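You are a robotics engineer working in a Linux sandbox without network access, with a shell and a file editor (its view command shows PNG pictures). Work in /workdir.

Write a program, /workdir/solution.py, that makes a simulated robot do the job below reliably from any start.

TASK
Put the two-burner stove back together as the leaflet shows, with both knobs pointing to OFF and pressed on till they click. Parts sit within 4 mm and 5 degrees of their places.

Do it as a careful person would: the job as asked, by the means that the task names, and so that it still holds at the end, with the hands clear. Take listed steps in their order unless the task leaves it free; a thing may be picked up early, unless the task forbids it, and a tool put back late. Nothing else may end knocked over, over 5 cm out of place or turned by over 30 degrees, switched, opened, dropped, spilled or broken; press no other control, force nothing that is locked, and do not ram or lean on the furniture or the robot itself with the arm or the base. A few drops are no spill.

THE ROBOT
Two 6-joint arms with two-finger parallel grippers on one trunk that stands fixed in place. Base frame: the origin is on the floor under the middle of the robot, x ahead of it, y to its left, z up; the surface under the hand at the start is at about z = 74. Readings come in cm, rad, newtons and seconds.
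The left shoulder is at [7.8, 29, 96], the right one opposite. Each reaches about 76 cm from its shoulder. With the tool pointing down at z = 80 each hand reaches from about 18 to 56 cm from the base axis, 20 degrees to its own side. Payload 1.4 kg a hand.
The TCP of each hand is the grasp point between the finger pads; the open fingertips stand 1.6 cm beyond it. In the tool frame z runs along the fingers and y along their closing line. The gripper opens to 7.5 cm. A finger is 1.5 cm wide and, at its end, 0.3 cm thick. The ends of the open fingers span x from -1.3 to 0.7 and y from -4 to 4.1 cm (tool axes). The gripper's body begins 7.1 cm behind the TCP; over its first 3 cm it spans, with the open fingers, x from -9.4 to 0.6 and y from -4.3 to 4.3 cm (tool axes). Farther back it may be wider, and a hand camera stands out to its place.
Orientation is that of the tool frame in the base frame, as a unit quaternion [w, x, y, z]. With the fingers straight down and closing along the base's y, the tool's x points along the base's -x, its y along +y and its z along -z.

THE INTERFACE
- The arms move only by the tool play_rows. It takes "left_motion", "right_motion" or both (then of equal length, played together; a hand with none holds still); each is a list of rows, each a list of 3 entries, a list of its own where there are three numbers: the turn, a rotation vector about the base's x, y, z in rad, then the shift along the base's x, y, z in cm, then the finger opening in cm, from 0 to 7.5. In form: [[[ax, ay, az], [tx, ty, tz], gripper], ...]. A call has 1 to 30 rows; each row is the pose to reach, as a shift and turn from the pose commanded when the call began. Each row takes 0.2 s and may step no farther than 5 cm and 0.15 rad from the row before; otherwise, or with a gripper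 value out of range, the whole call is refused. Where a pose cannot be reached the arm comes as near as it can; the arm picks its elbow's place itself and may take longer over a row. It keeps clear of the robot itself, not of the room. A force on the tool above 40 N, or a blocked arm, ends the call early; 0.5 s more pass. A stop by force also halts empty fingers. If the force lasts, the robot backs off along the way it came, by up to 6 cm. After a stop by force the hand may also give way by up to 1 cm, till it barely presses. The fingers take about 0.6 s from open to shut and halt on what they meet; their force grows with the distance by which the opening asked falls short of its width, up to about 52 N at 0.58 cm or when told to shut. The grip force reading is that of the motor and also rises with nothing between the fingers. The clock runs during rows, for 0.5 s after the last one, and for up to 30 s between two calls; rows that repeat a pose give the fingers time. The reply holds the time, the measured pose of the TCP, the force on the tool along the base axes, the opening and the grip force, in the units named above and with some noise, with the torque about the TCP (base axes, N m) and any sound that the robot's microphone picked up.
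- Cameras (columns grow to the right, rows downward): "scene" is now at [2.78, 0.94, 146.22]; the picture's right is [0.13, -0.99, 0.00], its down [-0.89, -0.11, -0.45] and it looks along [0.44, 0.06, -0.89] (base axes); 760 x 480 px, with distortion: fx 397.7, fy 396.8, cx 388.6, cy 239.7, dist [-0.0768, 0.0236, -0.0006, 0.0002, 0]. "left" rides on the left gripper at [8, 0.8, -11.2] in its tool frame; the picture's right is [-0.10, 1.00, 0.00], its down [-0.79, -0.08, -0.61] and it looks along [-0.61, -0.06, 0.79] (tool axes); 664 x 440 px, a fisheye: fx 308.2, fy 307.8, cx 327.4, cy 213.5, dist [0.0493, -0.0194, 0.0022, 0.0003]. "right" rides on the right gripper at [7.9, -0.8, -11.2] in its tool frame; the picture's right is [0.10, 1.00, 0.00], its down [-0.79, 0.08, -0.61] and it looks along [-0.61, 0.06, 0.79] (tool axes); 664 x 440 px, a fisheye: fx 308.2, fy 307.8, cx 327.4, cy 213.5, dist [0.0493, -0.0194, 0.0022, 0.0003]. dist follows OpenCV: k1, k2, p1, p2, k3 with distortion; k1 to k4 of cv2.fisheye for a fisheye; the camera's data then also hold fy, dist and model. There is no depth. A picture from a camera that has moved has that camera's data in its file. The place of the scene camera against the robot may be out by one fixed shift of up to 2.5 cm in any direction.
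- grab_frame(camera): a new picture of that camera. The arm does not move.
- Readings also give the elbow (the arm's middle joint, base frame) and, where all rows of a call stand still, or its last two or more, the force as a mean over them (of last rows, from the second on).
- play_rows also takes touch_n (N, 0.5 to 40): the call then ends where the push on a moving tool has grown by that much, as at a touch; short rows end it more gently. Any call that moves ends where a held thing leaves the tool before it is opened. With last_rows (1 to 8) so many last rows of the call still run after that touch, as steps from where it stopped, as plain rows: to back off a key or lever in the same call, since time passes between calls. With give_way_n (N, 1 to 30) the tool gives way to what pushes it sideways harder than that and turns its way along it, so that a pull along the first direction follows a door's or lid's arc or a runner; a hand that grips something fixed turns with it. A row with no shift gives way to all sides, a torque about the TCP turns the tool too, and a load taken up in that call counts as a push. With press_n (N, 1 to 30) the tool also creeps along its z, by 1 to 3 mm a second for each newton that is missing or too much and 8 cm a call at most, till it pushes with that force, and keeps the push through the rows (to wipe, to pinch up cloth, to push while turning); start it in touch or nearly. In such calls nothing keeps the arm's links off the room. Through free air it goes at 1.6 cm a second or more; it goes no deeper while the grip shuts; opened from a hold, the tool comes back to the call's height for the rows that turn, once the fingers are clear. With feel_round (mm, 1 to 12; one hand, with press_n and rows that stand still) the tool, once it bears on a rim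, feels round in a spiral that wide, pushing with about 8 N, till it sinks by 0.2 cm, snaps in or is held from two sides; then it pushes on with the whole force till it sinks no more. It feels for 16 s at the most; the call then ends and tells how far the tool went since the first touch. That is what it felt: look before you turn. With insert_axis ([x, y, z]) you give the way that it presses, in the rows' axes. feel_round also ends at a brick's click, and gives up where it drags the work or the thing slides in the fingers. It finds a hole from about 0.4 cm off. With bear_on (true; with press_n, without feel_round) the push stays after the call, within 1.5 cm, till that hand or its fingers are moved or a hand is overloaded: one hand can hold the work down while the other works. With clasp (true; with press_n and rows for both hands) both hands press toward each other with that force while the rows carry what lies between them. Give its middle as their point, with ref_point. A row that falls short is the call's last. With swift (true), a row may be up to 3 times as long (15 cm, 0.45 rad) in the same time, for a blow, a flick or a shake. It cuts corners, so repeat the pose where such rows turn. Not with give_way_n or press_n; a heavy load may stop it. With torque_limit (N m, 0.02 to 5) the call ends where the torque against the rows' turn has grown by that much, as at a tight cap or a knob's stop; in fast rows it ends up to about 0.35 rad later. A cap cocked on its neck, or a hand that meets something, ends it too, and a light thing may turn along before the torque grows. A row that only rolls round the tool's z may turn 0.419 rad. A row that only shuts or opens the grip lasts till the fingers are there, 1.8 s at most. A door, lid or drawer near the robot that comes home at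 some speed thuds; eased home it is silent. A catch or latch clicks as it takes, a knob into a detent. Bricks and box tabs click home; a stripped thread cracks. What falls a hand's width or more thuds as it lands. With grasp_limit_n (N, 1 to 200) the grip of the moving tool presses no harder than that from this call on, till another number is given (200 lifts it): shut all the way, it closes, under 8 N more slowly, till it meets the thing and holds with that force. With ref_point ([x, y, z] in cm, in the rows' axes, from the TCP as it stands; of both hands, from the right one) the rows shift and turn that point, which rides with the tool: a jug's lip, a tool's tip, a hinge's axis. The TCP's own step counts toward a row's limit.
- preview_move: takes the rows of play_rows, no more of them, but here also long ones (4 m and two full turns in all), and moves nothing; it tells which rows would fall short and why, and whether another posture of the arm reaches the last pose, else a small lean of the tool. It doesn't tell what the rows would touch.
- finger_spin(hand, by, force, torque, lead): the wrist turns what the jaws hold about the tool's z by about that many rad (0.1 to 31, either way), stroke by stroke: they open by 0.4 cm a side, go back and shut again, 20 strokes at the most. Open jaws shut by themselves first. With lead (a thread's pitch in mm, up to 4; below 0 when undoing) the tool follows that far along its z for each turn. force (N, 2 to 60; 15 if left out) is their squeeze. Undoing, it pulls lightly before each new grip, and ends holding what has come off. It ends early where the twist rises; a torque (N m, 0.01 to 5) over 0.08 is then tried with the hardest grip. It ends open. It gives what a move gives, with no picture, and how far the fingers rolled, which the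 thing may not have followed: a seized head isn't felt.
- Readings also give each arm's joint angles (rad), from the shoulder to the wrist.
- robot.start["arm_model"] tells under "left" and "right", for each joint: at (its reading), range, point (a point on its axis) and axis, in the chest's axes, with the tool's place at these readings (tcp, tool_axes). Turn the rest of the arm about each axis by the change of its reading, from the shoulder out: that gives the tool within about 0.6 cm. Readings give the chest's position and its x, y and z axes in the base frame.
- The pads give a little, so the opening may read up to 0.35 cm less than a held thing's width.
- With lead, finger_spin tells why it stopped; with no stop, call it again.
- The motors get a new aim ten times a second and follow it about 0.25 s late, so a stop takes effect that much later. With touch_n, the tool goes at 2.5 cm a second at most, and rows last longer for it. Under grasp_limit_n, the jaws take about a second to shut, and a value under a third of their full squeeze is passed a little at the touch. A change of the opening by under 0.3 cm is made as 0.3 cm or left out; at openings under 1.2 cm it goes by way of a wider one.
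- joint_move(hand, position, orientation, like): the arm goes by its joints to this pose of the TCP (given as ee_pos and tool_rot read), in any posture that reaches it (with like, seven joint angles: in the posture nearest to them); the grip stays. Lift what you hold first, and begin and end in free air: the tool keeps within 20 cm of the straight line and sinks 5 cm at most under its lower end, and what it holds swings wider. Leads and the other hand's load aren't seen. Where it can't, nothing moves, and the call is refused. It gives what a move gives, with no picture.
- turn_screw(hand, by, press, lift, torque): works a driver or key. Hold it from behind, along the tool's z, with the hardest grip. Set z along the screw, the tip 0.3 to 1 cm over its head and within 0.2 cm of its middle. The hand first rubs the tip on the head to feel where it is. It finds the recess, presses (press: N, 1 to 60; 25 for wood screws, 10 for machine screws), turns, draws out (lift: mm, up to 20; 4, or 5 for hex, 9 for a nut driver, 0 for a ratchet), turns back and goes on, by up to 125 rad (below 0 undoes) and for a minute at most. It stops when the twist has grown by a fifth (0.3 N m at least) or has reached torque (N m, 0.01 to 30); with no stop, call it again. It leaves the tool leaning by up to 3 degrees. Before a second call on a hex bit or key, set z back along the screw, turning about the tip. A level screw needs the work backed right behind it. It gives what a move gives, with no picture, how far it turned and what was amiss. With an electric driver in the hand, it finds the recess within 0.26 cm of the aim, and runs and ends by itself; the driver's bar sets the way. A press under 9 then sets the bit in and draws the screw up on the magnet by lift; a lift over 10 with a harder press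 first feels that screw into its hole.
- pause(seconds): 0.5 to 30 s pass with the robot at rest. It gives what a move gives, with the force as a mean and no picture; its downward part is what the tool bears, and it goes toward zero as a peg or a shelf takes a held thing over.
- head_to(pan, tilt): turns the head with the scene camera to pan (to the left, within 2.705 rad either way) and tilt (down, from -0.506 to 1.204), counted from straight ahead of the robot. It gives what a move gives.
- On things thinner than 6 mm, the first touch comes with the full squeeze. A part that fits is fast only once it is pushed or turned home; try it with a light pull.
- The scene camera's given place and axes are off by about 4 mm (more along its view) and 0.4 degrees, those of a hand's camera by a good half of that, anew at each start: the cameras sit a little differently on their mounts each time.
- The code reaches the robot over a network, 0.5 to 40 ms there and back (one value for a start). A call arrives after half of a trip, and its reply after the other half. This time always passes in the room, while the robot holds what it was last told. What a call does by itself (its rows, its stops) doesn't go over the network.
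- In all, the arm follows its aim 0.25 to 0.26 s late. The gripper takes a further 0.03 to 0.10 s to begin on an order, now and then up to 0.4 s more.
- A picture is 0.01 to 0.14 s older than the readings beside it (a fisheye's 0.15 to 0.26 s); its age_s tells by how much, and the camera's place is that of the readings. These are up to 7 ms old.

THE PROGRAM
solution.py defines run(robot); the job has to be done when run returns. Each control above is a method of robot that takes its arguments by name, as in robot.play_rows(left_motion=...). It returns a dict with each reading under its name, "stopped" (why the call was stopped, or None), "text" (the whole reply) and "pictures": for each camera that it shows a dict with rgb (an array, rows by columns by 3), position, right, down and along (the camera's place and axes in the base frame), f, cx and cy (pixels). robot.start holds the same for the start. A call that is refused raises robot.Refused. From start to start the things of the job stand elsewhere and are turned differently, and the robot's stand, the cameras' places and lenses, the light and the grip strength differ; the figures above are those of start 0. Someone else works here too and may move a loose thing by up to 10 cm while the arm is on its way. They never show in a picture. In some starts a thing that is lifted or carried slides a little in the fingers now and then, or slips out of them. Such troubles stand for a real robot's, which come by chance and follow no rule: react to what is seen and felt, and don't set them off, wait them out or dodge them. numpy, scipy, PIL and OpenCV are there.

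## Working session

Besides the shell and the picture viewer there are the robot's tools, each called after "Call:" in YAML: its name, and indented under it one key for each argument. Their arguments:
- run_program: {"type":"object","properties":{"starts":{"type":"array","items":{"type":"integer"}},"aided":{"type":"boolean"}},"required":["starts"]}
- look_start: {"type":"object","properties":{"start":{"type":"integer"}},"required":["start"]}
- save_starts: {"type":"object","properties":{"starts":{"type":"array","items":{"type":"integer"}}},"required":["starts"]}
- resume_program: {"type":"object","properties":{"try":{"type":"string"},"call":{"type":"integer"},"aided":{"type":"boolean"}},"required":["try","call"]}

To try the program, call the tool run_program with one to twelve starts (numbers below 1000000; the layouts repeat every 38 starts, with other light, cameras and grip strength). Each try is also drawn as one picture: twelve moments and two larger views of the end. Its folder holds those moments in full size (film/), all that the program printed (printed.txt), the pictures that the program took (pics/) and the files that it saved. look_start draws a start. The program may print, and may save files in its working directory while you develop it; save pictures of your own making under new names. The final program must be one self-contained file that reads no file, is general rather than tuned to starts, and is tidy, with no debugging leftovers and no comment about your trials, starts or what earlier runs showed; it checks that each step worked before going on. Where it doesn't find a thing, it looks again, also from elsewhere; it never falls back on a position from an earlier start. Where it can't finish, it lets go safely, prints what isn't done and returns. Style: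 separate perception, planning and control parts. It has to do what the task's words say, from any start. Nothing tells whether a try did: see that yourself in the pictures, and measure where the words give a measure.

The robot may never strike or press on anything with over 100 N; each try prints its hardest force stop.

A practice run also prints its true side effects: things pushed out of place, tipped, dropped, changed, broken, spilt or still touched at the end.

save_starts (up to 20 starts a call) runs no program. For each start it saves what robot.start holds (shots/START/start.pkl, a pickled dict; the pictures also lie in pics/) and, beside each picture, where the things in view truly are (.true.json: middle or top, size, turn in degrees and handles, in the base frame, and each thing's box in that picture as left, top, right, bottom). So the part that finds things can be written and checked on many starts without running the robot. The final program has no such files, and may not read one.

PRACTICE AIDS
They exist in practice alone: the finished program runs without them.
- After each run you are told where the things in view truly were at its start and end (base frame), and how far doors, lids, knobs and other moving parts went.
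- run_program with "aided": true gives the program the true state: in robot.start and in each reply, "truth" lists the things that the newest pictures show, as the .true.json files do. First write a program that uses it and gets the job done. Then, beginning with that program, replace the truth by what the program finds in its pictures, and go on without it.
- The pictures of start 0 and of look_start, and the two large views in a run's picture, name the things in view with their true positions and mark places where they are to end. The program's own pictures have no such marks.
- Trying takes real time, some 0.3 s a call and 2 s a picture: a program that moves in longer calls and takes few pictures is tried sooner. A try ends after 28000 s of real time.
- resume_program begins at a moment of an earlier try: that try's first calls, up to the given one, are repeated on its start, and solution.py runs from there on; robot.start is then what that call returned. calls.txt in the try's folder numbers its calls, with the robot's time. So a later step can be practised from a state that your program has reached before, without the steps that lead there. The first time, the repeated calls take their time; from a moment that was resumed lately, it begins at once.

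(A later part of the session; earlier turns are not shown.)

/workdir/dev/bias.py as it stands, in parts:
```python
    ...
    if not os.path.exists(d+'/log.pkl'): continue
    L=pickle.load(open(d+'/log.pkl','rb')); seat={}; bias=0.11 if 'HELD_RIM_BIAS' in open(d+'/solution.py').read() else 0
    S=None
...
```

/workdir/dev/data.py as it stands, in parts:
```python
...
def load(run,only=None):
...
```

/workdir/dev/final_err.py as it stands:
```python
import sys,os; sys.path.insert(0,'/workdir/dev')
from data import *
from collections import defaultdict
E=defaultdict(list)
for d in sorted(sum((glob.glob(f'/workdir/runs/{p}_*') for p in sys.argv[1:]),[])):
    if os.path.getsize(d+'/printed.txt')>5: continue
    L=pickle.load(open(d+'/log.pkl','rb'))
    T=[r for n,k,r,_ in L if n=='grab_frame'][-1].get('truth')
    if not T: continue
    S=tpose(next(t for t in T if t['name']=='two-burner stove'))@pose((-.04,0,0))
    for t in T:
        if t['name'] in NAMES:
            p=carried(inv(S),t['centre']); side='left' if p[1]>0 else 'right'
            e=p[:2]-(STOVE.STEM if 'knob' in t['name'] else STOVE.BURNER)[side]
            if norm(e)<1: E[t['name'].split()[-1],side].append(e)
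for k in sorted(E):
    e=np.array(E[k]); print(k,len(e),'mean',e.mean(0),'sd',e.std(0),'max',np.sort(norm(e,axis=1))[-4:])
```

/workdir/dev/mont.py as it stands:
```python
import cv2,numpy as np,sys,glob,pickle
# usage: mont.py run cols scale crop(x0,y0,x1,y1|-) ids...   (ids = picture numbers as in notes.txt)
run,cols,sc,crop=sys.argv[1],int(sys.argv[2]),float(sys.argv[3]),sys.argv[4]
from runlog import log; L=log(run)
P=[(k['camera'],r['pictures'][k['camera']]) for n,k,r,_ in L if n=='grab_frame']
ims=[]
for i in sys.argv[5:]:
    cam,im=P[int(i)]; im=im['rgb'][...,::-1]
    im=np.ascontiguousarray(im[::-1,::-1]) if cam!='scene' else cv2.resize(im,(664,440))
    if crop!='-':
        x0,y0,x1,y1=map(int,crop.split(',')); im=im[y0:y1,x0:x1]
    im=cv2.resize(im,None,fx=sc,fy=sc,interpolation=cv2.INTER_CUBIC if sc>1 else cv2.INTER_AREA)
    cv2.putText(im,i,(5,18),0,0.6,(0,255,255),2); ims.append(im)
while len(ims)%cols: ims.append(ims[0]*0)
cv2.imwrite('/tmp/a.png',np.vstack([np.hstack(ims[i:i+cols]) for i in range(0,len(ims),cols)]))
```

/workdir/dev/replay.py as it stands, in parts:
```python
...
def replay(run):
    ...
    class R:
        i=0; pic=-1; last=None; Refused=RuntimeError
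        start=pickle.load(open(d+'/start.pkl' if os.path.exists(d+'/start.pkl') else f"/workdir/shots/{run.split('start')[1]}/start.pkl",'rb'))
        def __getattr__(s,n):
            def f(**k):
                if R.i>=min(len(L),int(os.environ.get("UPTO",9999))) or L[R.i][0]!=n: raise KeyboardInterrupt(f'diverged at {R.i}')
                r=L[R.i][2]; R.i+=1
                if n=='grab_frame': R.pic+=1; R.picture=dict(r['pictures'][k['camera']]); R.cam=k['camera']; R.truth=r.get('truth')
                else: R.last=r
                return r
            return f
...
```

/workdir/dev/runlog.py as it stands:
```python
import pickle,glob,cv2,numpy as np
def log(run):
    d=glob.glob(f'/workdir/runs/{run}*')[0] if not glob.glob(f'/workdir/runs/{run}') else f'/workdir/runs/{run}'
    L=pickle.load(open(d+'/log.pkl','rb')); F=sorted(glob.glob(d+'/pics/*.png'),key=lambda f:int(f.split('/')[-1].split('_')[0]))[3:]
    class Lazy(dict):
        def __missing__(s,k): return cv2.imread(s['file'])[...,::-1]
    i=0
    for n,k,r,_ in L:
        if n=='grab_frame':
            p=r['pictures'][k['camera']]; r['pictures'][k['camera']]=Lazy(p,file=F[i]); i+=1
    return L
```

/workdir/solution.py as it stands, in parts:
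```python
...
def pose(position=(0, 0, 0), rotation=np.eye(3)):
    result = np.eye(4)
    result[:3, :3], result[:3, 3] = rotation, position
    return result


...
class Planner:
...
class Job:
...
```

View /workdir/runs/026_start115/film.png

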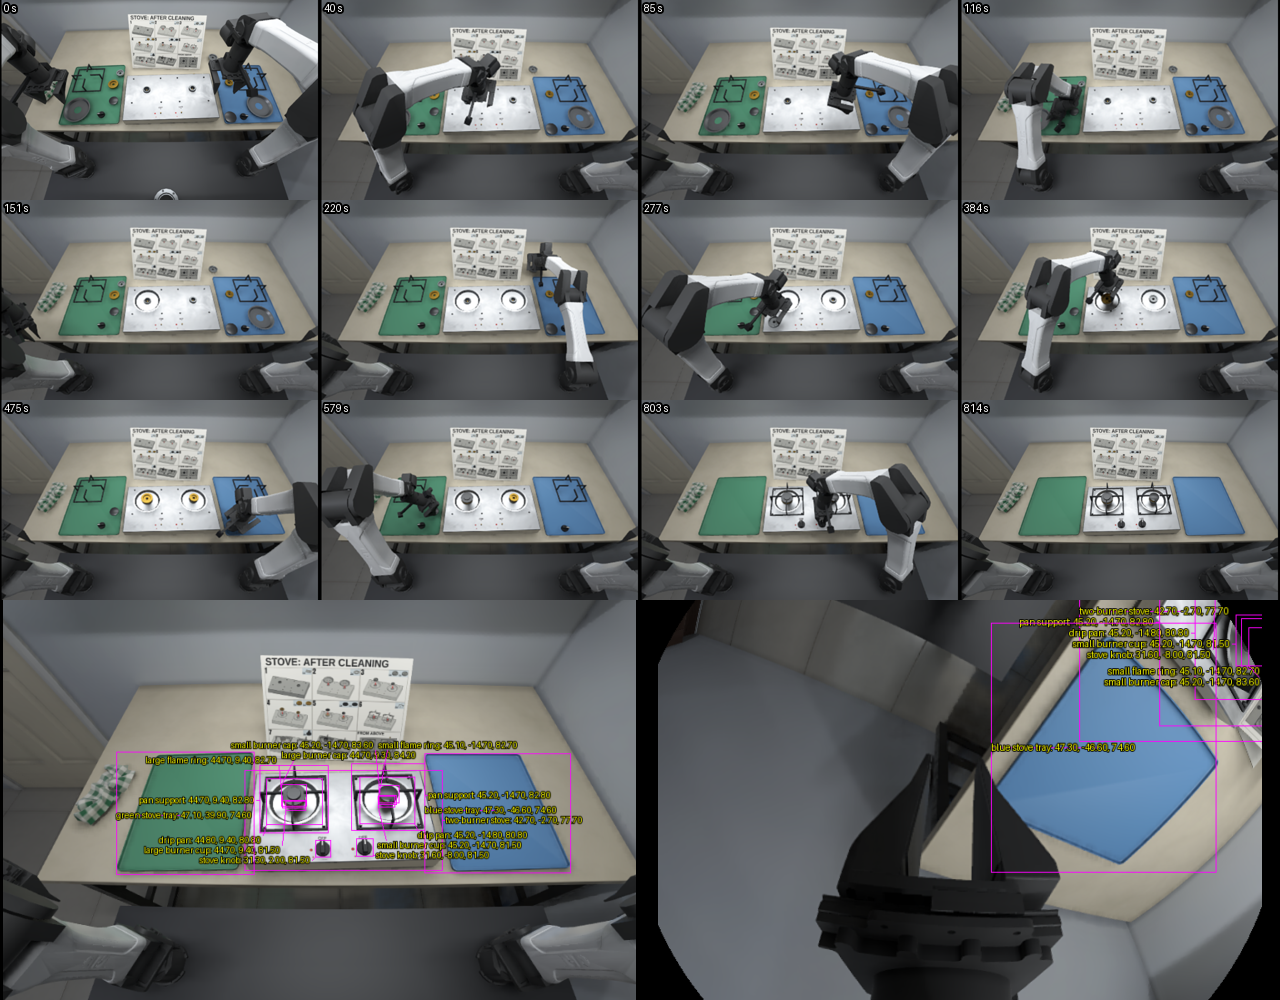

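```bash
cd /workdir/dev && python mont.py 026_start115 3 1.6 170,130,500,370 59 60 61 63 64 65 67 68 69; awk '/== large flame ring/{f=1} /== large burner cap/{f=0} f' ../runs/026_start130/notes.txt | grep -av "survey\|stove\|follow" | awk '!/candidate/ || $(NF-2)>0.55' | cut -c1-130 | tail -42; python bias.py 026 | sed -n '/failed/,$p'; python final_err.py 026
```

```text
[268,62] no route for small flame ring [ 75.22 -37.63  73.94]
[271,63]   candidate small flame ring [ 75.33 -37.78  74.01] 0.73 1.00 0.88
[271,63] no route for small flame ring [ 75.33 -37.78  74.01]
[274,64]   candidate small flame ring [ 75.2  -37.84  73.9 ] 0.71 1.00 1.54
[274,64] no route for small flame ring [ 75.2  -37.84  73.9 ]
[277,65]   candidate small flame ring [ 75.14 -37.96  74.  ] 0.79 1.00 1.29
[277,65] no route for small flame ring [ 75.14 -37.96  74.  ]
[280,66]   candidate small flame ring [ 75.2  -37.91  73.95] 0.78 1.00 1.21
[280,66] no route for small flame ring [ 75.2  -37.91  73.95]
[283,67]   candidate small flame ring [ 75.18 -37.85  74.01] 0.77 1.00 1.04
[283,67] no route for small flame ring [ 75.18 -37.85  74.01]
[286,68]   candidate small flame ring [ 75.33 -37.75  73.99] 0.72 1.00 1.54
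[286,68] no route for small flame ring [ 75.33 -37.75  73.99]
[289,69]   candidate small flame ring [ 75.13 -37.74  73.99] 0.73 1.00 1.00
[289,69] no route for small flame ring [ 75.13 -37.74  73.99]
[292,70]   candidate small flame ring [ 75.26 -37.72  74.1 ] 0.73 1.00 1.30
[292,70] == small flame ring right rest cost 14.94 tilt 45.00 w 1.44 1.50 yaws -0.01 -45.02
[295,71]   candidate small flame ring [ 74.88 -37.74  73.91] 0.75 1.00 1.71
[295,71]   seen [ 0.    0.    0.   -0.38 -0.02 -0.19]
[298,72]   seen [ 0.    0.   -0.   -0.37  0.24 -0.18]
[300,72]   at it [-0.03 -0.01  0.2   0.13 -0.07  0.07]
[301,72]   grip width 1.45 1.44
[304,73]       T small flame ring [76.8, -38.7, 76.6] 7
[304,73]   in hand [ 0.66  6.57 -0.52  0.06 -0.05  0.02]
[308,74]       T small flame ring [39.4, -14.8, 87.6] 1
[317,75]       T small flame ring [39.5, -15.2, 81.0] 0
[317,75]   candidate small flame ring [ 38.93 -14.24  80.65] 0.79 0.90 1.66
[317,75] == small flame ring right final cost 1.08 tilt 15.00 w 4.80 0.00 yaws 29.98 14.98
[320,76]   candidate small flame ring [ 38.83 -14.24  80.72] 0.84 1.00 2.36
[320,76]   seen [ 0.    0.   -0.   -0.1  -0.    0.06]
[323,77]   seen [ 0.    0.   -0.   -0.06 -0.09 -0.05]
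[325,77]   at it [ 0.04  0.08  0.21 -0.03 -0.03 -0.  ]
[326,77]   grip width 4.71 4.80
[329,78]       T small flame ring [39.5, -15.4, 83.7] 0
[329,78]   in hand [-0.67  0.89 -0.09  0.11 -0.03 -0.03]
[332,79]       T small flame ring [51.5, -14.8, 90.1] 1
[339,80]       T small flame ring [51.8, -15.2, 83.8] 2
[339,80]   servo [-0.21  0.06  0.19  0.    0.2   0.1 ]
[343,81]   servo [ 0.07  0.19  0.04 -0.02  0.12 -0.24]
[346,82]       T small flame ring [51.9, -15.0, 82.8] 2
[346,82]   down [-0.29 -0.39  0.07  0.2  -0.05 -0.01] [3.1, 1.0, 3.9]
[351,83]   seat small flame ring [-0.4   1.33 -0.    0.16 -0.07  0.01]
failed downs
026_start128 right drip pan right 56.0 1 per [ 0.13 -0.1   1.95] true [ 0.3  -0.51  1.2 ] True
026_start45 large burner cap left 0.0 1 per [-0.16  0.07  0.25] true [-0.12  0.14  0.2 ] False
026_start45 large burner cap left 0.0 2 per [-0.2   0.09  0.25] true [-0.12  0.14  0.2 ] False
026_start45 large burner cap left 0.0 3 per [-0.03  0.11  0.23] true [-0.02  0.16  0.2 ] False
026_start45 large burner cap left 0.0 4 per [-0.03  0.12  0.23] true [-0.02  0.16  0.2 ] False
026_start45 large burner cap left 0.0 5 per [-0.13 -0.34  0.57] true [-0.12 -0.27  0.6 ] True
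026_start45 large burner cap left 0.0 6 per [0.37 0.09 0.65] true [0.3  0.14 0.5 ] True
('cap', 'left') 12 mean [0.   0.04] sd [0.11 0.12] max [0.16 0.19 0.24 0.32]
('cap', 'right') 12 mean [-0.05  0.01] sd [0.11 0.06] max [0.13 0.19 0.2  0.23]
('cup', 'left') 12 mean [0.01 0.05] sd [0.06 0.05] max [0.1  0.11 0.13 0.15]
('cup', 'right') 12 mean [ 0.03 -0.03] sd [0.08 0.04] max [0.11 0.11 0.15 0.19]
('knob', 'left') 12 mean [-0.02  0.  ] sd [0.04 0.07] max [0.1  0.12 0.13 0.15]
('knob', 'right') 12 mean [-0.    0.01] sd [0.03 0.06] max [0.1  0.1  0.11 0.14]
('pan', 'left') 12 mean [0.02 0.04] sd [0.08 0.08] max [0.13 0.13 0.2  0.23]
('pan', 'right') 12 mean [0.03 0.02] sd [0.1  0.12] max [0.17 0.19 0.19 0.2 ]
('ring', 'left') 12 mean [0.01 0.06] sd [0.08 0.09] max [0.12 0.18 0.2  0.23]
('ring', 'right') 12 mean [-0.01 -0.02] sd [0.08 0.07] max [0.11 0.13 0.15 0.17]
('support', 'left') 12 mean [0.03 0.01] sd [0.09 0.06] max [0.13 0.15 0.15 0.21]
('support', 'right') 12 mean [0.   0.02] sd [0.09 0.06] max [0.12 0.15 0.17 0.19]
```

View /tmp/a.png

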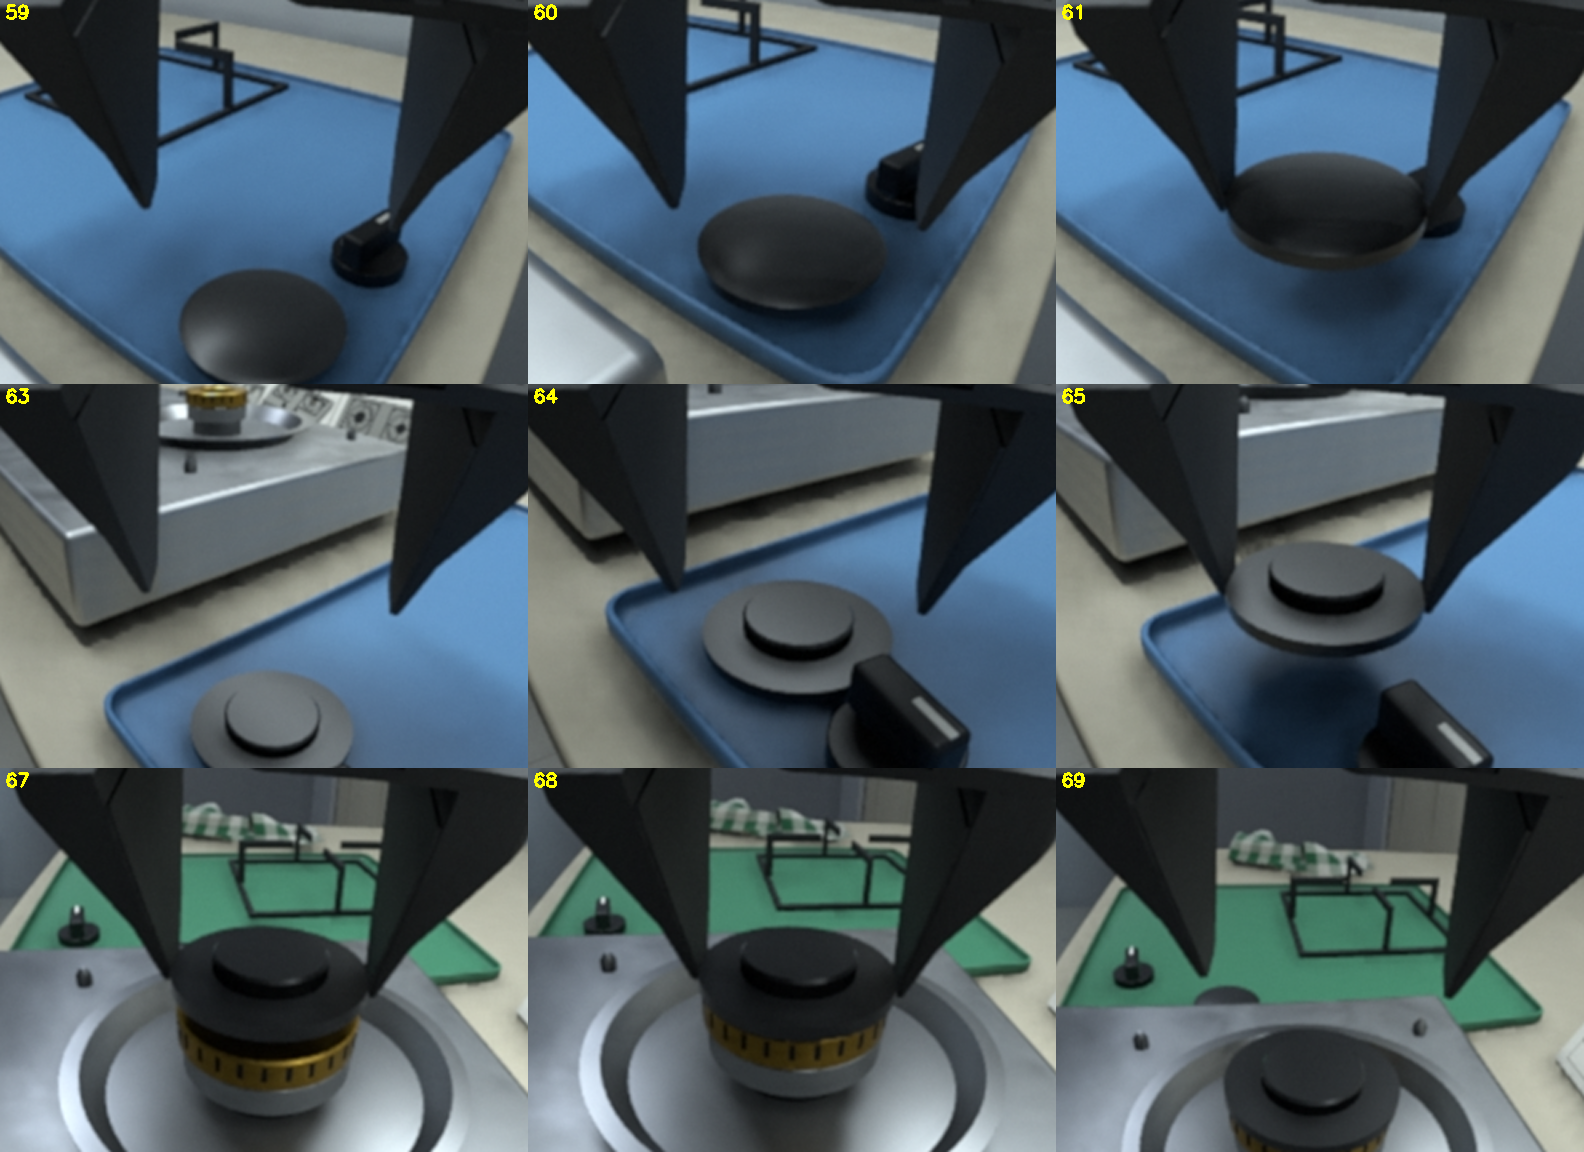

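```bash
cd /workdir/dev && cp -r src src_v7
cat > upto.py <<'E'
"""upto.py run call: replay a try up to a call and pickle the world and calibrations as plain data."""
import sys,pickle,types,os,numpy as np
from runlog import log
run,upto=sys.argv[1],int(sys.argv[2])
d=f'/workdir/runs/{run}'; L=log(run); m=types.ModuleType('m'); sys.modules['m']=m
exec(compile(open(d+'/solution.py').read(),'old','exec'),m.__dict__)
class R:
    i=0; Refused=RuntimeError
    start=pickle.load(open(f"/workdir/shots/{run.split('start')[1]}/start.pkl",'rb'))
    def __getattr__(s,n):
        def f(**k):
            if R.i>=upto or L[R.i][0]!=n: raise KeyboardInterrupt(f'stop at {R.i}')
            R.i+=1; return L[R.i-1][2]
        return f
job=m.Job(R()); S=[]
nl=m.Planner.next_leg
def next_leg(pl,part):
    w=pl.world
    S.append(dict(call=R.i,name=part.name,stove=w.stove.copy(),fixtures=[('TRAY' if s is m.TRAY else 'LEAFLET',p) for s,p in w.fixtures],parts={p.name:(None if p.pose is None else p.pose.copy(),p.seated) for p in w.parts},
      cal={h:(c.errors.copy(),c.covariance.copy(),c.sighted_at.copy()) for h,c in pl.calibrations.items()}))
    return nl(pl,part)
m.Planner.next_leg=next_leg
try: job.run()
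except BaseException as e: print(repr(e))
pickle.dump(S,open(d+'/plans.pkl','wb'))
E
ls ../shots/130 ../shots/115 2>&1 | head
```

```text
ls: cannot access '../shots/130': No such file or directory
ls: cannot access '../shots/115': No such file or directory
```

Call:
save_starts:
  starts: [130,115]

```text
shots/130: start.pkl, pics/000_scene.true.json, pics/000_right.true.json, pics/000_left.true.json
shots/115: start.pkl, pics/000_scene.true.json, pics/000_right.true.json, pics/000_left.true.json
```

```bash
cd /workdir/dev; ls; wc -l src/*; cat src/0_head.py src/1_shapes.py
```

```text
PG.pkl
PG2.pkl
ba.py
base.py
bias.py
build.sh
cam.py
cases.py
data.py
ed.py
exp1.py
exp2.py
exp3.py
exp4.py
final.py
final.sh
final_err.py
findtest.py
fingerba.py
fit.py
kin.py
mont.py
n.sh
partba.py
parts.py
pathtest.py
r.sh
replay.py
runlog.py
s.sh
slips.py
sol.py
sol_syn.py
src
src_v1
src_v2
src_v3
src_v4
src_v5
src_v6
src_v7
surv.py
synth.py
tab.py
tail.py
truthworld.py
upto.py
   77 src/0_head.py
  301 src/1_shapes.py
  493 src/2_perception.py
  125 src/3_arm.py
  320 src/4_plan.py
  133 src/5_control.py
  376 src/6_task.py
 1825 total
"""Reassemble the two-burner stove in the order of its leaflet.

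Lengths are in cm and angles in rad. A pose is a 4 x 4 matrix. A part's frame lies in the
middle of its foot; the stove's lies in the middle of its top plate, with x toward OFF.
"""
from contextlib import suppress
from dataclasses import dataclass, field
from functools import cache, partial
from itertools import compress, product

import cv2
import numpy as np
from numpy.linalg import inv, norm
from scipy.optimize import linear_sum_assignment
from scipy.spatial.transform import Rotation

DEG = np.pi / 180
AHEAD, ACROSS, UP = np.eye(3)
SIDE = {"left": 1, "right": -1}


def turn(vector):
    return Rotation.from_rotvec(vector).as_matrix()


def turn_of(matrix):
    return Rotation.from_matrix(matrix[:3, :3]).as_rotvec()


def pose(position=(0, 0, 0), rotation=np.eye(3)):
    result = np.eye(4)
    result[:3, :3], result[:3, 3] = rotation, position
    return result


def upright(position, yaw=0.0):
    return pose(position, turn(UP * yaw))


def carried(frame, points):
    return np.asarray(points, float) @ frame[:3, :3].T + frame[:3, 3]


def yaw_of(frame):
    return np.arctan2(frame[1, 0] - frame[0, 1], frame[0, 0] + frame[1, 1])


def lean_of(frame):
    return np.arccos(np.clip(frame[2, 2], -1, 1))


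def levelled(frame):
    return upright(frame[:3, 3], yaw_of(frame))


def wrapped(angle, period=2 * np.pi):
    return (angle + period / 2) % period - period / 2


def gap(start, end):
    """Turn and shift that lead from one pose to another, in the base's axes."""
    return np.r_[turn_of(end[:3, :3] @ start[:3, :3].T), end[:3, 3] - start[:3, 3]]


def apart(one, other):
    """The level distance between two poses."""
    return norm((one - other)[:2, 3])


def nudged(frame, step):
    return pose(frame[:3, 3] + step[3:], turn(step[:3]) @ frame[:3, :3])


def raised(frame, height):
    return pose(UP * height) @ frame


# ======================================================================================
# The things: their edges as a camera sees them, and their bulk
# ======================================================================================
# An outline has one row for each edge point: place, tangent, outward direction,
# polarity (1 if the outside is brighter, -1 if darker, 0 if either) and weight.
# A colour is red, green and blue as multiples of a drip pan's.

ALLOY, BRASS, ENAMEL, BLACK = (1.27, 1.27, 1.27), (1.4, 1.08, 0.43), (0.72, 0.72, 0.72), (0.43, 0.43, 0.43)


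def circle(height, radius, eye=None, half=0, centre=(0, 0), polarity=0, weight=1.0, step=0.3):
    """A level circle; half = 1 keeps the part that faces the eye, -1 the part behind."""
    angle = np.linspace(0, 2 * np.pi, max(10, int(2 * np.pi * radius / step)), endpoint=False)
    out = np.c_[np.cos(angle), np.sin(angle), 0 * angle]
    points = np.r_[centre, height] + radius * out
    rows = np.c_[points, np.cross(UP, out), out, np.tile((polarity, weight), (len(out), 1))]
    return rows[((eye - points) * out).sum(1) * half > 0] if half else rows


def segment(start, end, out, polarity=0, weight=1.0, step=0.6):
    start, along = np.asarray(start, float), np.subtract(end, start)
    count = max(2, int(norm(along) / step))
    points = start + np.outer((np.arange(count) + 0.5) / count, along)
    return np.c_[points, np.tile(np.r_[along / norm(along), out, polarity, weight], (count, 1))]


def post_outline(centre, radius, height, eye):
    """The foot and both flanks of a small dark post."""
    toward = eye[:2] - centre
    rows = [circle(0, radius, eye, 1, centre, polarity=1)]
    for sign in (1, -1):
        angle = np.arctan2(toward[1], toward[0]) + sign * np.arccos(min(radius / norm(toward), 1))
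        out = np.array([np.cos(angle), np.sin(angle), 0])
        foot = np.r_[centre, 0.05] + radius * out
        rows.append(segment(foot, foot + UP * height, out, 1, step=height / 3.1))
    return np.vstack(rows)


@dataclass
class Box:
    low: np.ndarray
    high: np.ndarray

    def __post_init__(self):
        self.low, self.high = np.sort([self.low, self.high], axis=0).astype(float)

    def hides(self, points, eye, margin):
        ray = eye - points + 1e-9
        a, b = (self.low - margin - points) / ray, (self.high + margin - points) / ray
        enter, leave = np.minimum(a, b).max(1), np.maximum(a, b).min(1)
        return (enter < leave) & (leave > 0) & (enter < 1)

    def distance(self, points):
        return np.maximum(self.low - points, points - self.high).max(-1)

    def outline(self, eye, polarity, step=0.6):
        rows, corners = [], np.array([self.low, self.high])
        for a, i, j in product(range(3), (0, 1), (0, 1)):
            b, c = (a + 1) % 3, (a + 2) % 3
            start, out = self.low.copy(), np.zeros(3)
            start[b], start[c], out[b], out[c] = corners[i, b], corners[j, c], 2 * i - 1, 2 * j - 1
            facing = (eye - start) * out > 0
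            if facing[b] != facing[c]:
                end = np.where(np.arange(3) == a, self.high, start)
                rows.append(segment(start, end, out, polarity, step=step))
        return np.vstack(rows)


@dataclass
class Disc:
    radius: float
    bottom: float
    top: float
    centre: tuple = (0, 0)
    hollow: float = -np.inf     # radius of a round opening

    def hides(self, points, eye, margin):
        ray, start = eye - points + 1e-9, points[:, :2] - self.centre
        a, b = ((z - points[:, 2]) / ray[:, 2] for z in (self.bottom, self.top))
        enter, leave = np.maximum(np.minimum(a, b), 0), np.minimum(np.maximum(a, b), 1)
        nearest = np.clip(-(start * ray[:, :2]).sum(1) / (ray[:, :2] ** 2).sum(1), enter, leave)
        least, *ends = (norm(start + share[:, None] * ray[:, :2], axis=1) for share in (nearest, enter, leave))
        return (enter < leave) & (least < self.radius + margin) & (np.maximum(*ends) > self.hollow - margin)

    def distance(self, points):
        radius = norm(points[..., :2] - self.centre, axis=-1)
        beside = np.maximum(radius - self.radius, self.hollow - radius)
        return np.maximum(beside, np.maximum(self.bottom - points[..., 2], points[..., 2] - self.top))


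def seen_through(rows, eye, height, radius):
    """Those rows that the eye sees through a level round opening."""
    share = (height - rows[:, 2]) / (eye[2] - rows[:, 2])
    return rows[norm(rows[:, :2] + share[:, None] * (eye[:2] - rows[:, :2]), axis=1) < radius - 0.12]


class Stove:
    HALF = np.array([13.45, 23.4])
    HEIGHT = 6.2
    PIN_OFFSET = 7.38
    BORE = {"left": 1.39, "right": 1.10}
    BURNER = {side: np.array([3.23, 12.0 * sign]) for side, sign in SIDE.items()}
    STEM = {side: np.array([-10.26, 5.0 * sign]) for side, sign in SIDE.items()}
    radius = 24

    def __init__(self):
        self.pins = [burner + self.PIN_OFFSET * np.array(corner)
                     for burner in self.BURNER.values() for corner in product((1, -1), repeat=2)]
        self.solids = ([Box(np.r_[-self.HALF, -self.HEIGHT], np.r_[self.HALF, -0.25])]
                       + [Disc(1.9, 0, 1.2, centre) for centre in self.BURNER.values()]
                       + [Disc(0.4, 0, 0.9, centre) for centre in self.pins]
                       + [Disc(0.3, 0, 1.4, centre) for centre in self.STEM.values()])

    def outline(self, eye):
        x, y = self.HALF
        rows = [post_outline(pin, 0.385, 0.55, eye) for pin in self.pins]
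        for side, sign in SIDE.items():
            burner, stem = self.BURNER[side], self.STEM[side]
            rows += [segment((sign * x, -y, -0.2), (sign * x, y, -0.2), sign * AHEAD, weight=0.3),
                     segment((-x, sign * y, -0.2), (x, sign * y, -0.2), sign * ACROSS, weight=0.3),
                     circle(1.1, self.BORE[side], centre=burner, polarity=1),
                     circle(1.1, 1.87, eye, -1, burner),
                     circle(0, 1.91, eye, 1, burner, polarity=1),
                     post_outline(stem, 0.3, 1.1, eye),
                     circle(0, 0.35, centre=stem + (0, 2.737), polarity=1),
                     circle(0, 0.17, centre=stem + (-1.847, 2.275), polarity=1, weight=0.5)]
        return np.vstack(rows)


class Tray:
    HALF, FLOOR, HEIGHT, WALL = np.array([19.5, 16.0]), 0.4, 1.2, 0.5
    radius = 20

    def __init__(self):
        (x, y), top = self.HALF, self.HEIGHT
        self.whole = Box((-x, -y, 0), (x, y, top))
        self.solids = [wall for sign in (1, -1) for wall in (Box((sign * x, -y, 0), (sign * (x - self.WALL), y, top)),
                                                             Box((-x, sign * y, 0), (x, sign * (y - self.WALL), top)))]

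    def outline(self, eye):
        return self.whole.outline(eye, 0)


class Leaflet:
    """A board that leans away from the stove; its frame lies in the middle of its foot."""
    HALF, TOP, STAND = 21.0, np.array([16.7, 0, 24.0]), 2.6
    radius = np.inf

    def __init__(self):
        self.solids = [self]

    def distance(self, points):
        normal = np.cross(self.TOP, ACROSS) / norm(self.TOP)
        return np.maximum(np.abs(points[..., 1]) - self.HALF, points @ normal)

    def outline(self, eye):
        ends = [self.HALF * ACROSS, -self.HALF * ACROSS]
        return np.vstack([segment(*ends, -AHEAD)] + [segment(end, end + 0.7 * self.TOP, end / self.HALF) for end in ends])


class Trunk:
    """The beam that carries the robot's arms, and their feet, in the base frame."""
    radius = np.inf
    solids = [Box((-20, -42.5, 70), (16.8, 42.5, 89.4))] + [Disc(6, 89, 101, (6, 30 * sign)) for sign in SIDE.values()]


class Wall:
    """The wall at the table's right end, as seen from the stove's middle."""
    radius = np.inf
    solids = [Box((-100, -120, -100), (100, -79, 100))]


class Pan:
    period = 0
    radius, height = 7.2, 1.2
    solids = [Disc(radius, 0.1, height, hollow=5.74), Disc(5.74, 0, 0.1, hollow=2.05)]

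    def outline(self, eye):
        floor = np.vstack([circle(0.1, 5.74, step=0.5), circle(0.1, 2.05)])
        return np.vstack([circle(1.2, self.radius, step=0.5), circle(1.19, 6.55, step=0.5),
                          seen_through(floor, eye, 1.2, 6.55)])


@dataclass(eq=False)
class Socket:
    """A burner cup or flame ring: a band with a spigot below it and a recess on top."""
    colour: tuple
    radius: float
    height: float
    band_bottom: float
    recess_radius: float
    recess_floor: float
    period = 0

    def __post_init__(self):
        self.solids = [Disc(self.radius, self.band_bottom, self.height)]

    def outline(self, eye):
        rim = self.height - 0.05
        afar = int(eye[2] > 45)     # from afar, the shaded back of the recess is what tells the size
        floor = np.vstack([circle(self.recess_floor, self.recess_radius - 0.15, eye, -1, polarity=-afar, weight=0.4 + 0.6 * afar),
                           circle(self.recess_floor, 0.71, polarity=afar, step=0.12)])
        return np.vstack([circle(rim, self.radius, eye, -1, step=0.15),
                          circle(rim, self.radius, eye, 1, weight=0.5),
                          circle(self.band_bottom, self.radius, eye, 1, weight=0.2),
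                          circle(rim - 0.03, self.recess_radius, eye, 1, weight=0.5),
                          circle(rim - 0.03, self.recess_radius, eye, -1, polarity=afar, weight=0.5 + afar),
                          seen_through(floor, eye, rim, self.recess_radius)])


@dataclass(eq=False)
class Cap:
    radius: float
    colour, period = ENAMEL, 0
    height, band_bottom = 1.2, 0.45

    def __post_init__(self):
        self.solids = [Disc(self.radius, self.band_bottom, 1.05)]

    def outline(self, eye):
        return np.vstack([circle(1.0, self.radius, eye, -1, step=0.2),
                          circle(self.band_bottom, self.radius, eye, 1, weight=0.6, step=0.2),
                          circle(0.85, self.radius - 0.05, eye, 1, weight=0.3, step=0.2)])


class Support:
    """A square frame with four uprights whose prongs point to its middle."""
    period = np.pi / 2
    radius, height = 8.5, 5.15
    solids = [Box(*(np.array(box) @ turn(UP * quarter * np.pi / 2).T))
              for box, quarter in product([[(7.9, -8.5, 0), (8.5, 8.5, 0.51)],
                                           [(7.73, -0.227, 0.51), (8.48, 0.227, 5.15)],
                                           [(2.63, -0.227, 4.32), (8.48, 0.227, 5.15)]], range(4))]

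    def outline(self, eye):
        rows = []
        for box in self.solids:
            edge = box.outline(eye, 1)
            hidden = [other.hides(edge[:, :3], eye, 0.08) for other in self.solids if other is not box]
            rows.append(edge[~np.any(hidden, axis=0)])
        return np.vstack(rows)


class Knob:
    """A disc with a fin along x, whose white pointer lies on the +x half."""
    colour, period = BLACK, 2 * np.pi
    radius, height = 1.8, 2.3
    fin = Box((-1.6, -0.53, 0.72), (1.6, 0.53, 2.3))
    solids = [Disc(radius, 0, 0.72), fin]

    def outline(self, eye):
        disc = np.vstack([circle(0.72, self.radius, eye, -1, polarity=1, step=0.2),
                          circle(0, self.radius, eye, 1, polarity=1, weight=0.5, step=0.2)])
        fin = self.fin.outline(eye, 0, 0.25)
        fin = fin[fin[:, 2] > 0.8]
        against_disc = self.solids[0].hides(2 * fin[:, :3] - eye, eye, 0)
        fin[:, 10] = np.where(against_disc, 0.3, 1)
        pointer = [segment((0.21, y, 2.3), (1.4, y, 2.3), np.sign(y) * ACROSS, -1, step=0.15)
                   for y in (0.126, -0.126)]
        return np.vstack([disc[~self.fin.hides(disc[:, :3], eye, 0.08)], fin, *pointer,
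                          segment((0.21, -0.06, 2.3), (0.21, 0.06, 2.3), -AHEAD, -1)])


@dataclass(eq=False)
class Fingers:
    """The two fingers in the tool's frame; the hand's camera faces their side at x = NEAR."""
    opening: float
    TIP, NEAR, FAR = 1.65, 0.63, -0.65
    FLARE = 0.72                                            # widening toward -x for each cm from the tip
    THICKNESS = ((TIP, 0.3), (-1.04, 0.77), (-3.8, 1.92))   # (z, thickness)
    solids = ()

    def outline(self, eye):
        rows = []
        for sign in (1, -1):
            inner, out = sign * (self.opening / 2 + 0.03), sign * ACROSS
            tip, bend, root = [(self.NEAR, inner + sign * thickness, z) for z, thickness in self.THICKNESS]
            near, far = (self.NEAR, inner, self.TIP), (self.FAR, inner, self.TIP)
            rows += [segment(root, bend, out, 1, 0.5, 0.25), segment(bend, tip, out, 1, 1, 0.22),
                     segment(tip, near, UP, 1, 2), segment(near, far, -out, 1, 0.5, 0.3),
                     segment(far, far - 3.6 * np.array([self.FLARE, 0, 1]), -out, 1, 0.5, 0.37)]
        return np.vstack(rows)

    def hulls(self):
        """Convex pieces that cover what the hand's own camera sees of the gripper."""
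        x, half = self.NEAR, self.opening / 2
        pieces = [[(x, y, z) for y, z in product((4.4, -4.4), (-7, -14))],
                  [(x, half + y, z) for y, z in product((2.4, -3.55), (-6, -8))]]
        blade = [(x, 0, self.TIP), (x, 0.3, self.TIP), (x, 0.77, -1), (x, 0, -6), (-6.5, 0, -6), (self.FAR, 0, self.TIP)]
        root = [(x, 0.77, -1), (x, 2.45, -5), (x, 2.45, -7), (x, 0, -7), (x, 0, -1)]
        pieces += [(np.array(piece) + half * ACROSS) * (1, sign, 1) for piece in (blade, root) for sign in (1, -1)]
        return [np.array(piece) for piece in pieces]


STOVE, TRAY, LEAFLET, TRUNK, WALL = Stove(), Tray(), Leaflet(), Trunk(), Wall()
PAN, SUPPORT, KNOB = Pan(), Support(), Knob()
CUP = {"left": Socket(ALLOY, 2.9, 2.1, 0.95, 2.38, 1.38), "right": Socket(ALLOY, 2.3, 2.1, 0.95, 1.74, 1.38)}
RING = {"left": Socket(BRASS, 3.0, 1.7, 0.6, 2.09, 0.97), "right": Socket(BRASS, 2.4, 1.7, 0.6, 1.46, 0.97)}
CAP = {"left": Cap(3.1), "right": Cap(2.5)}
```

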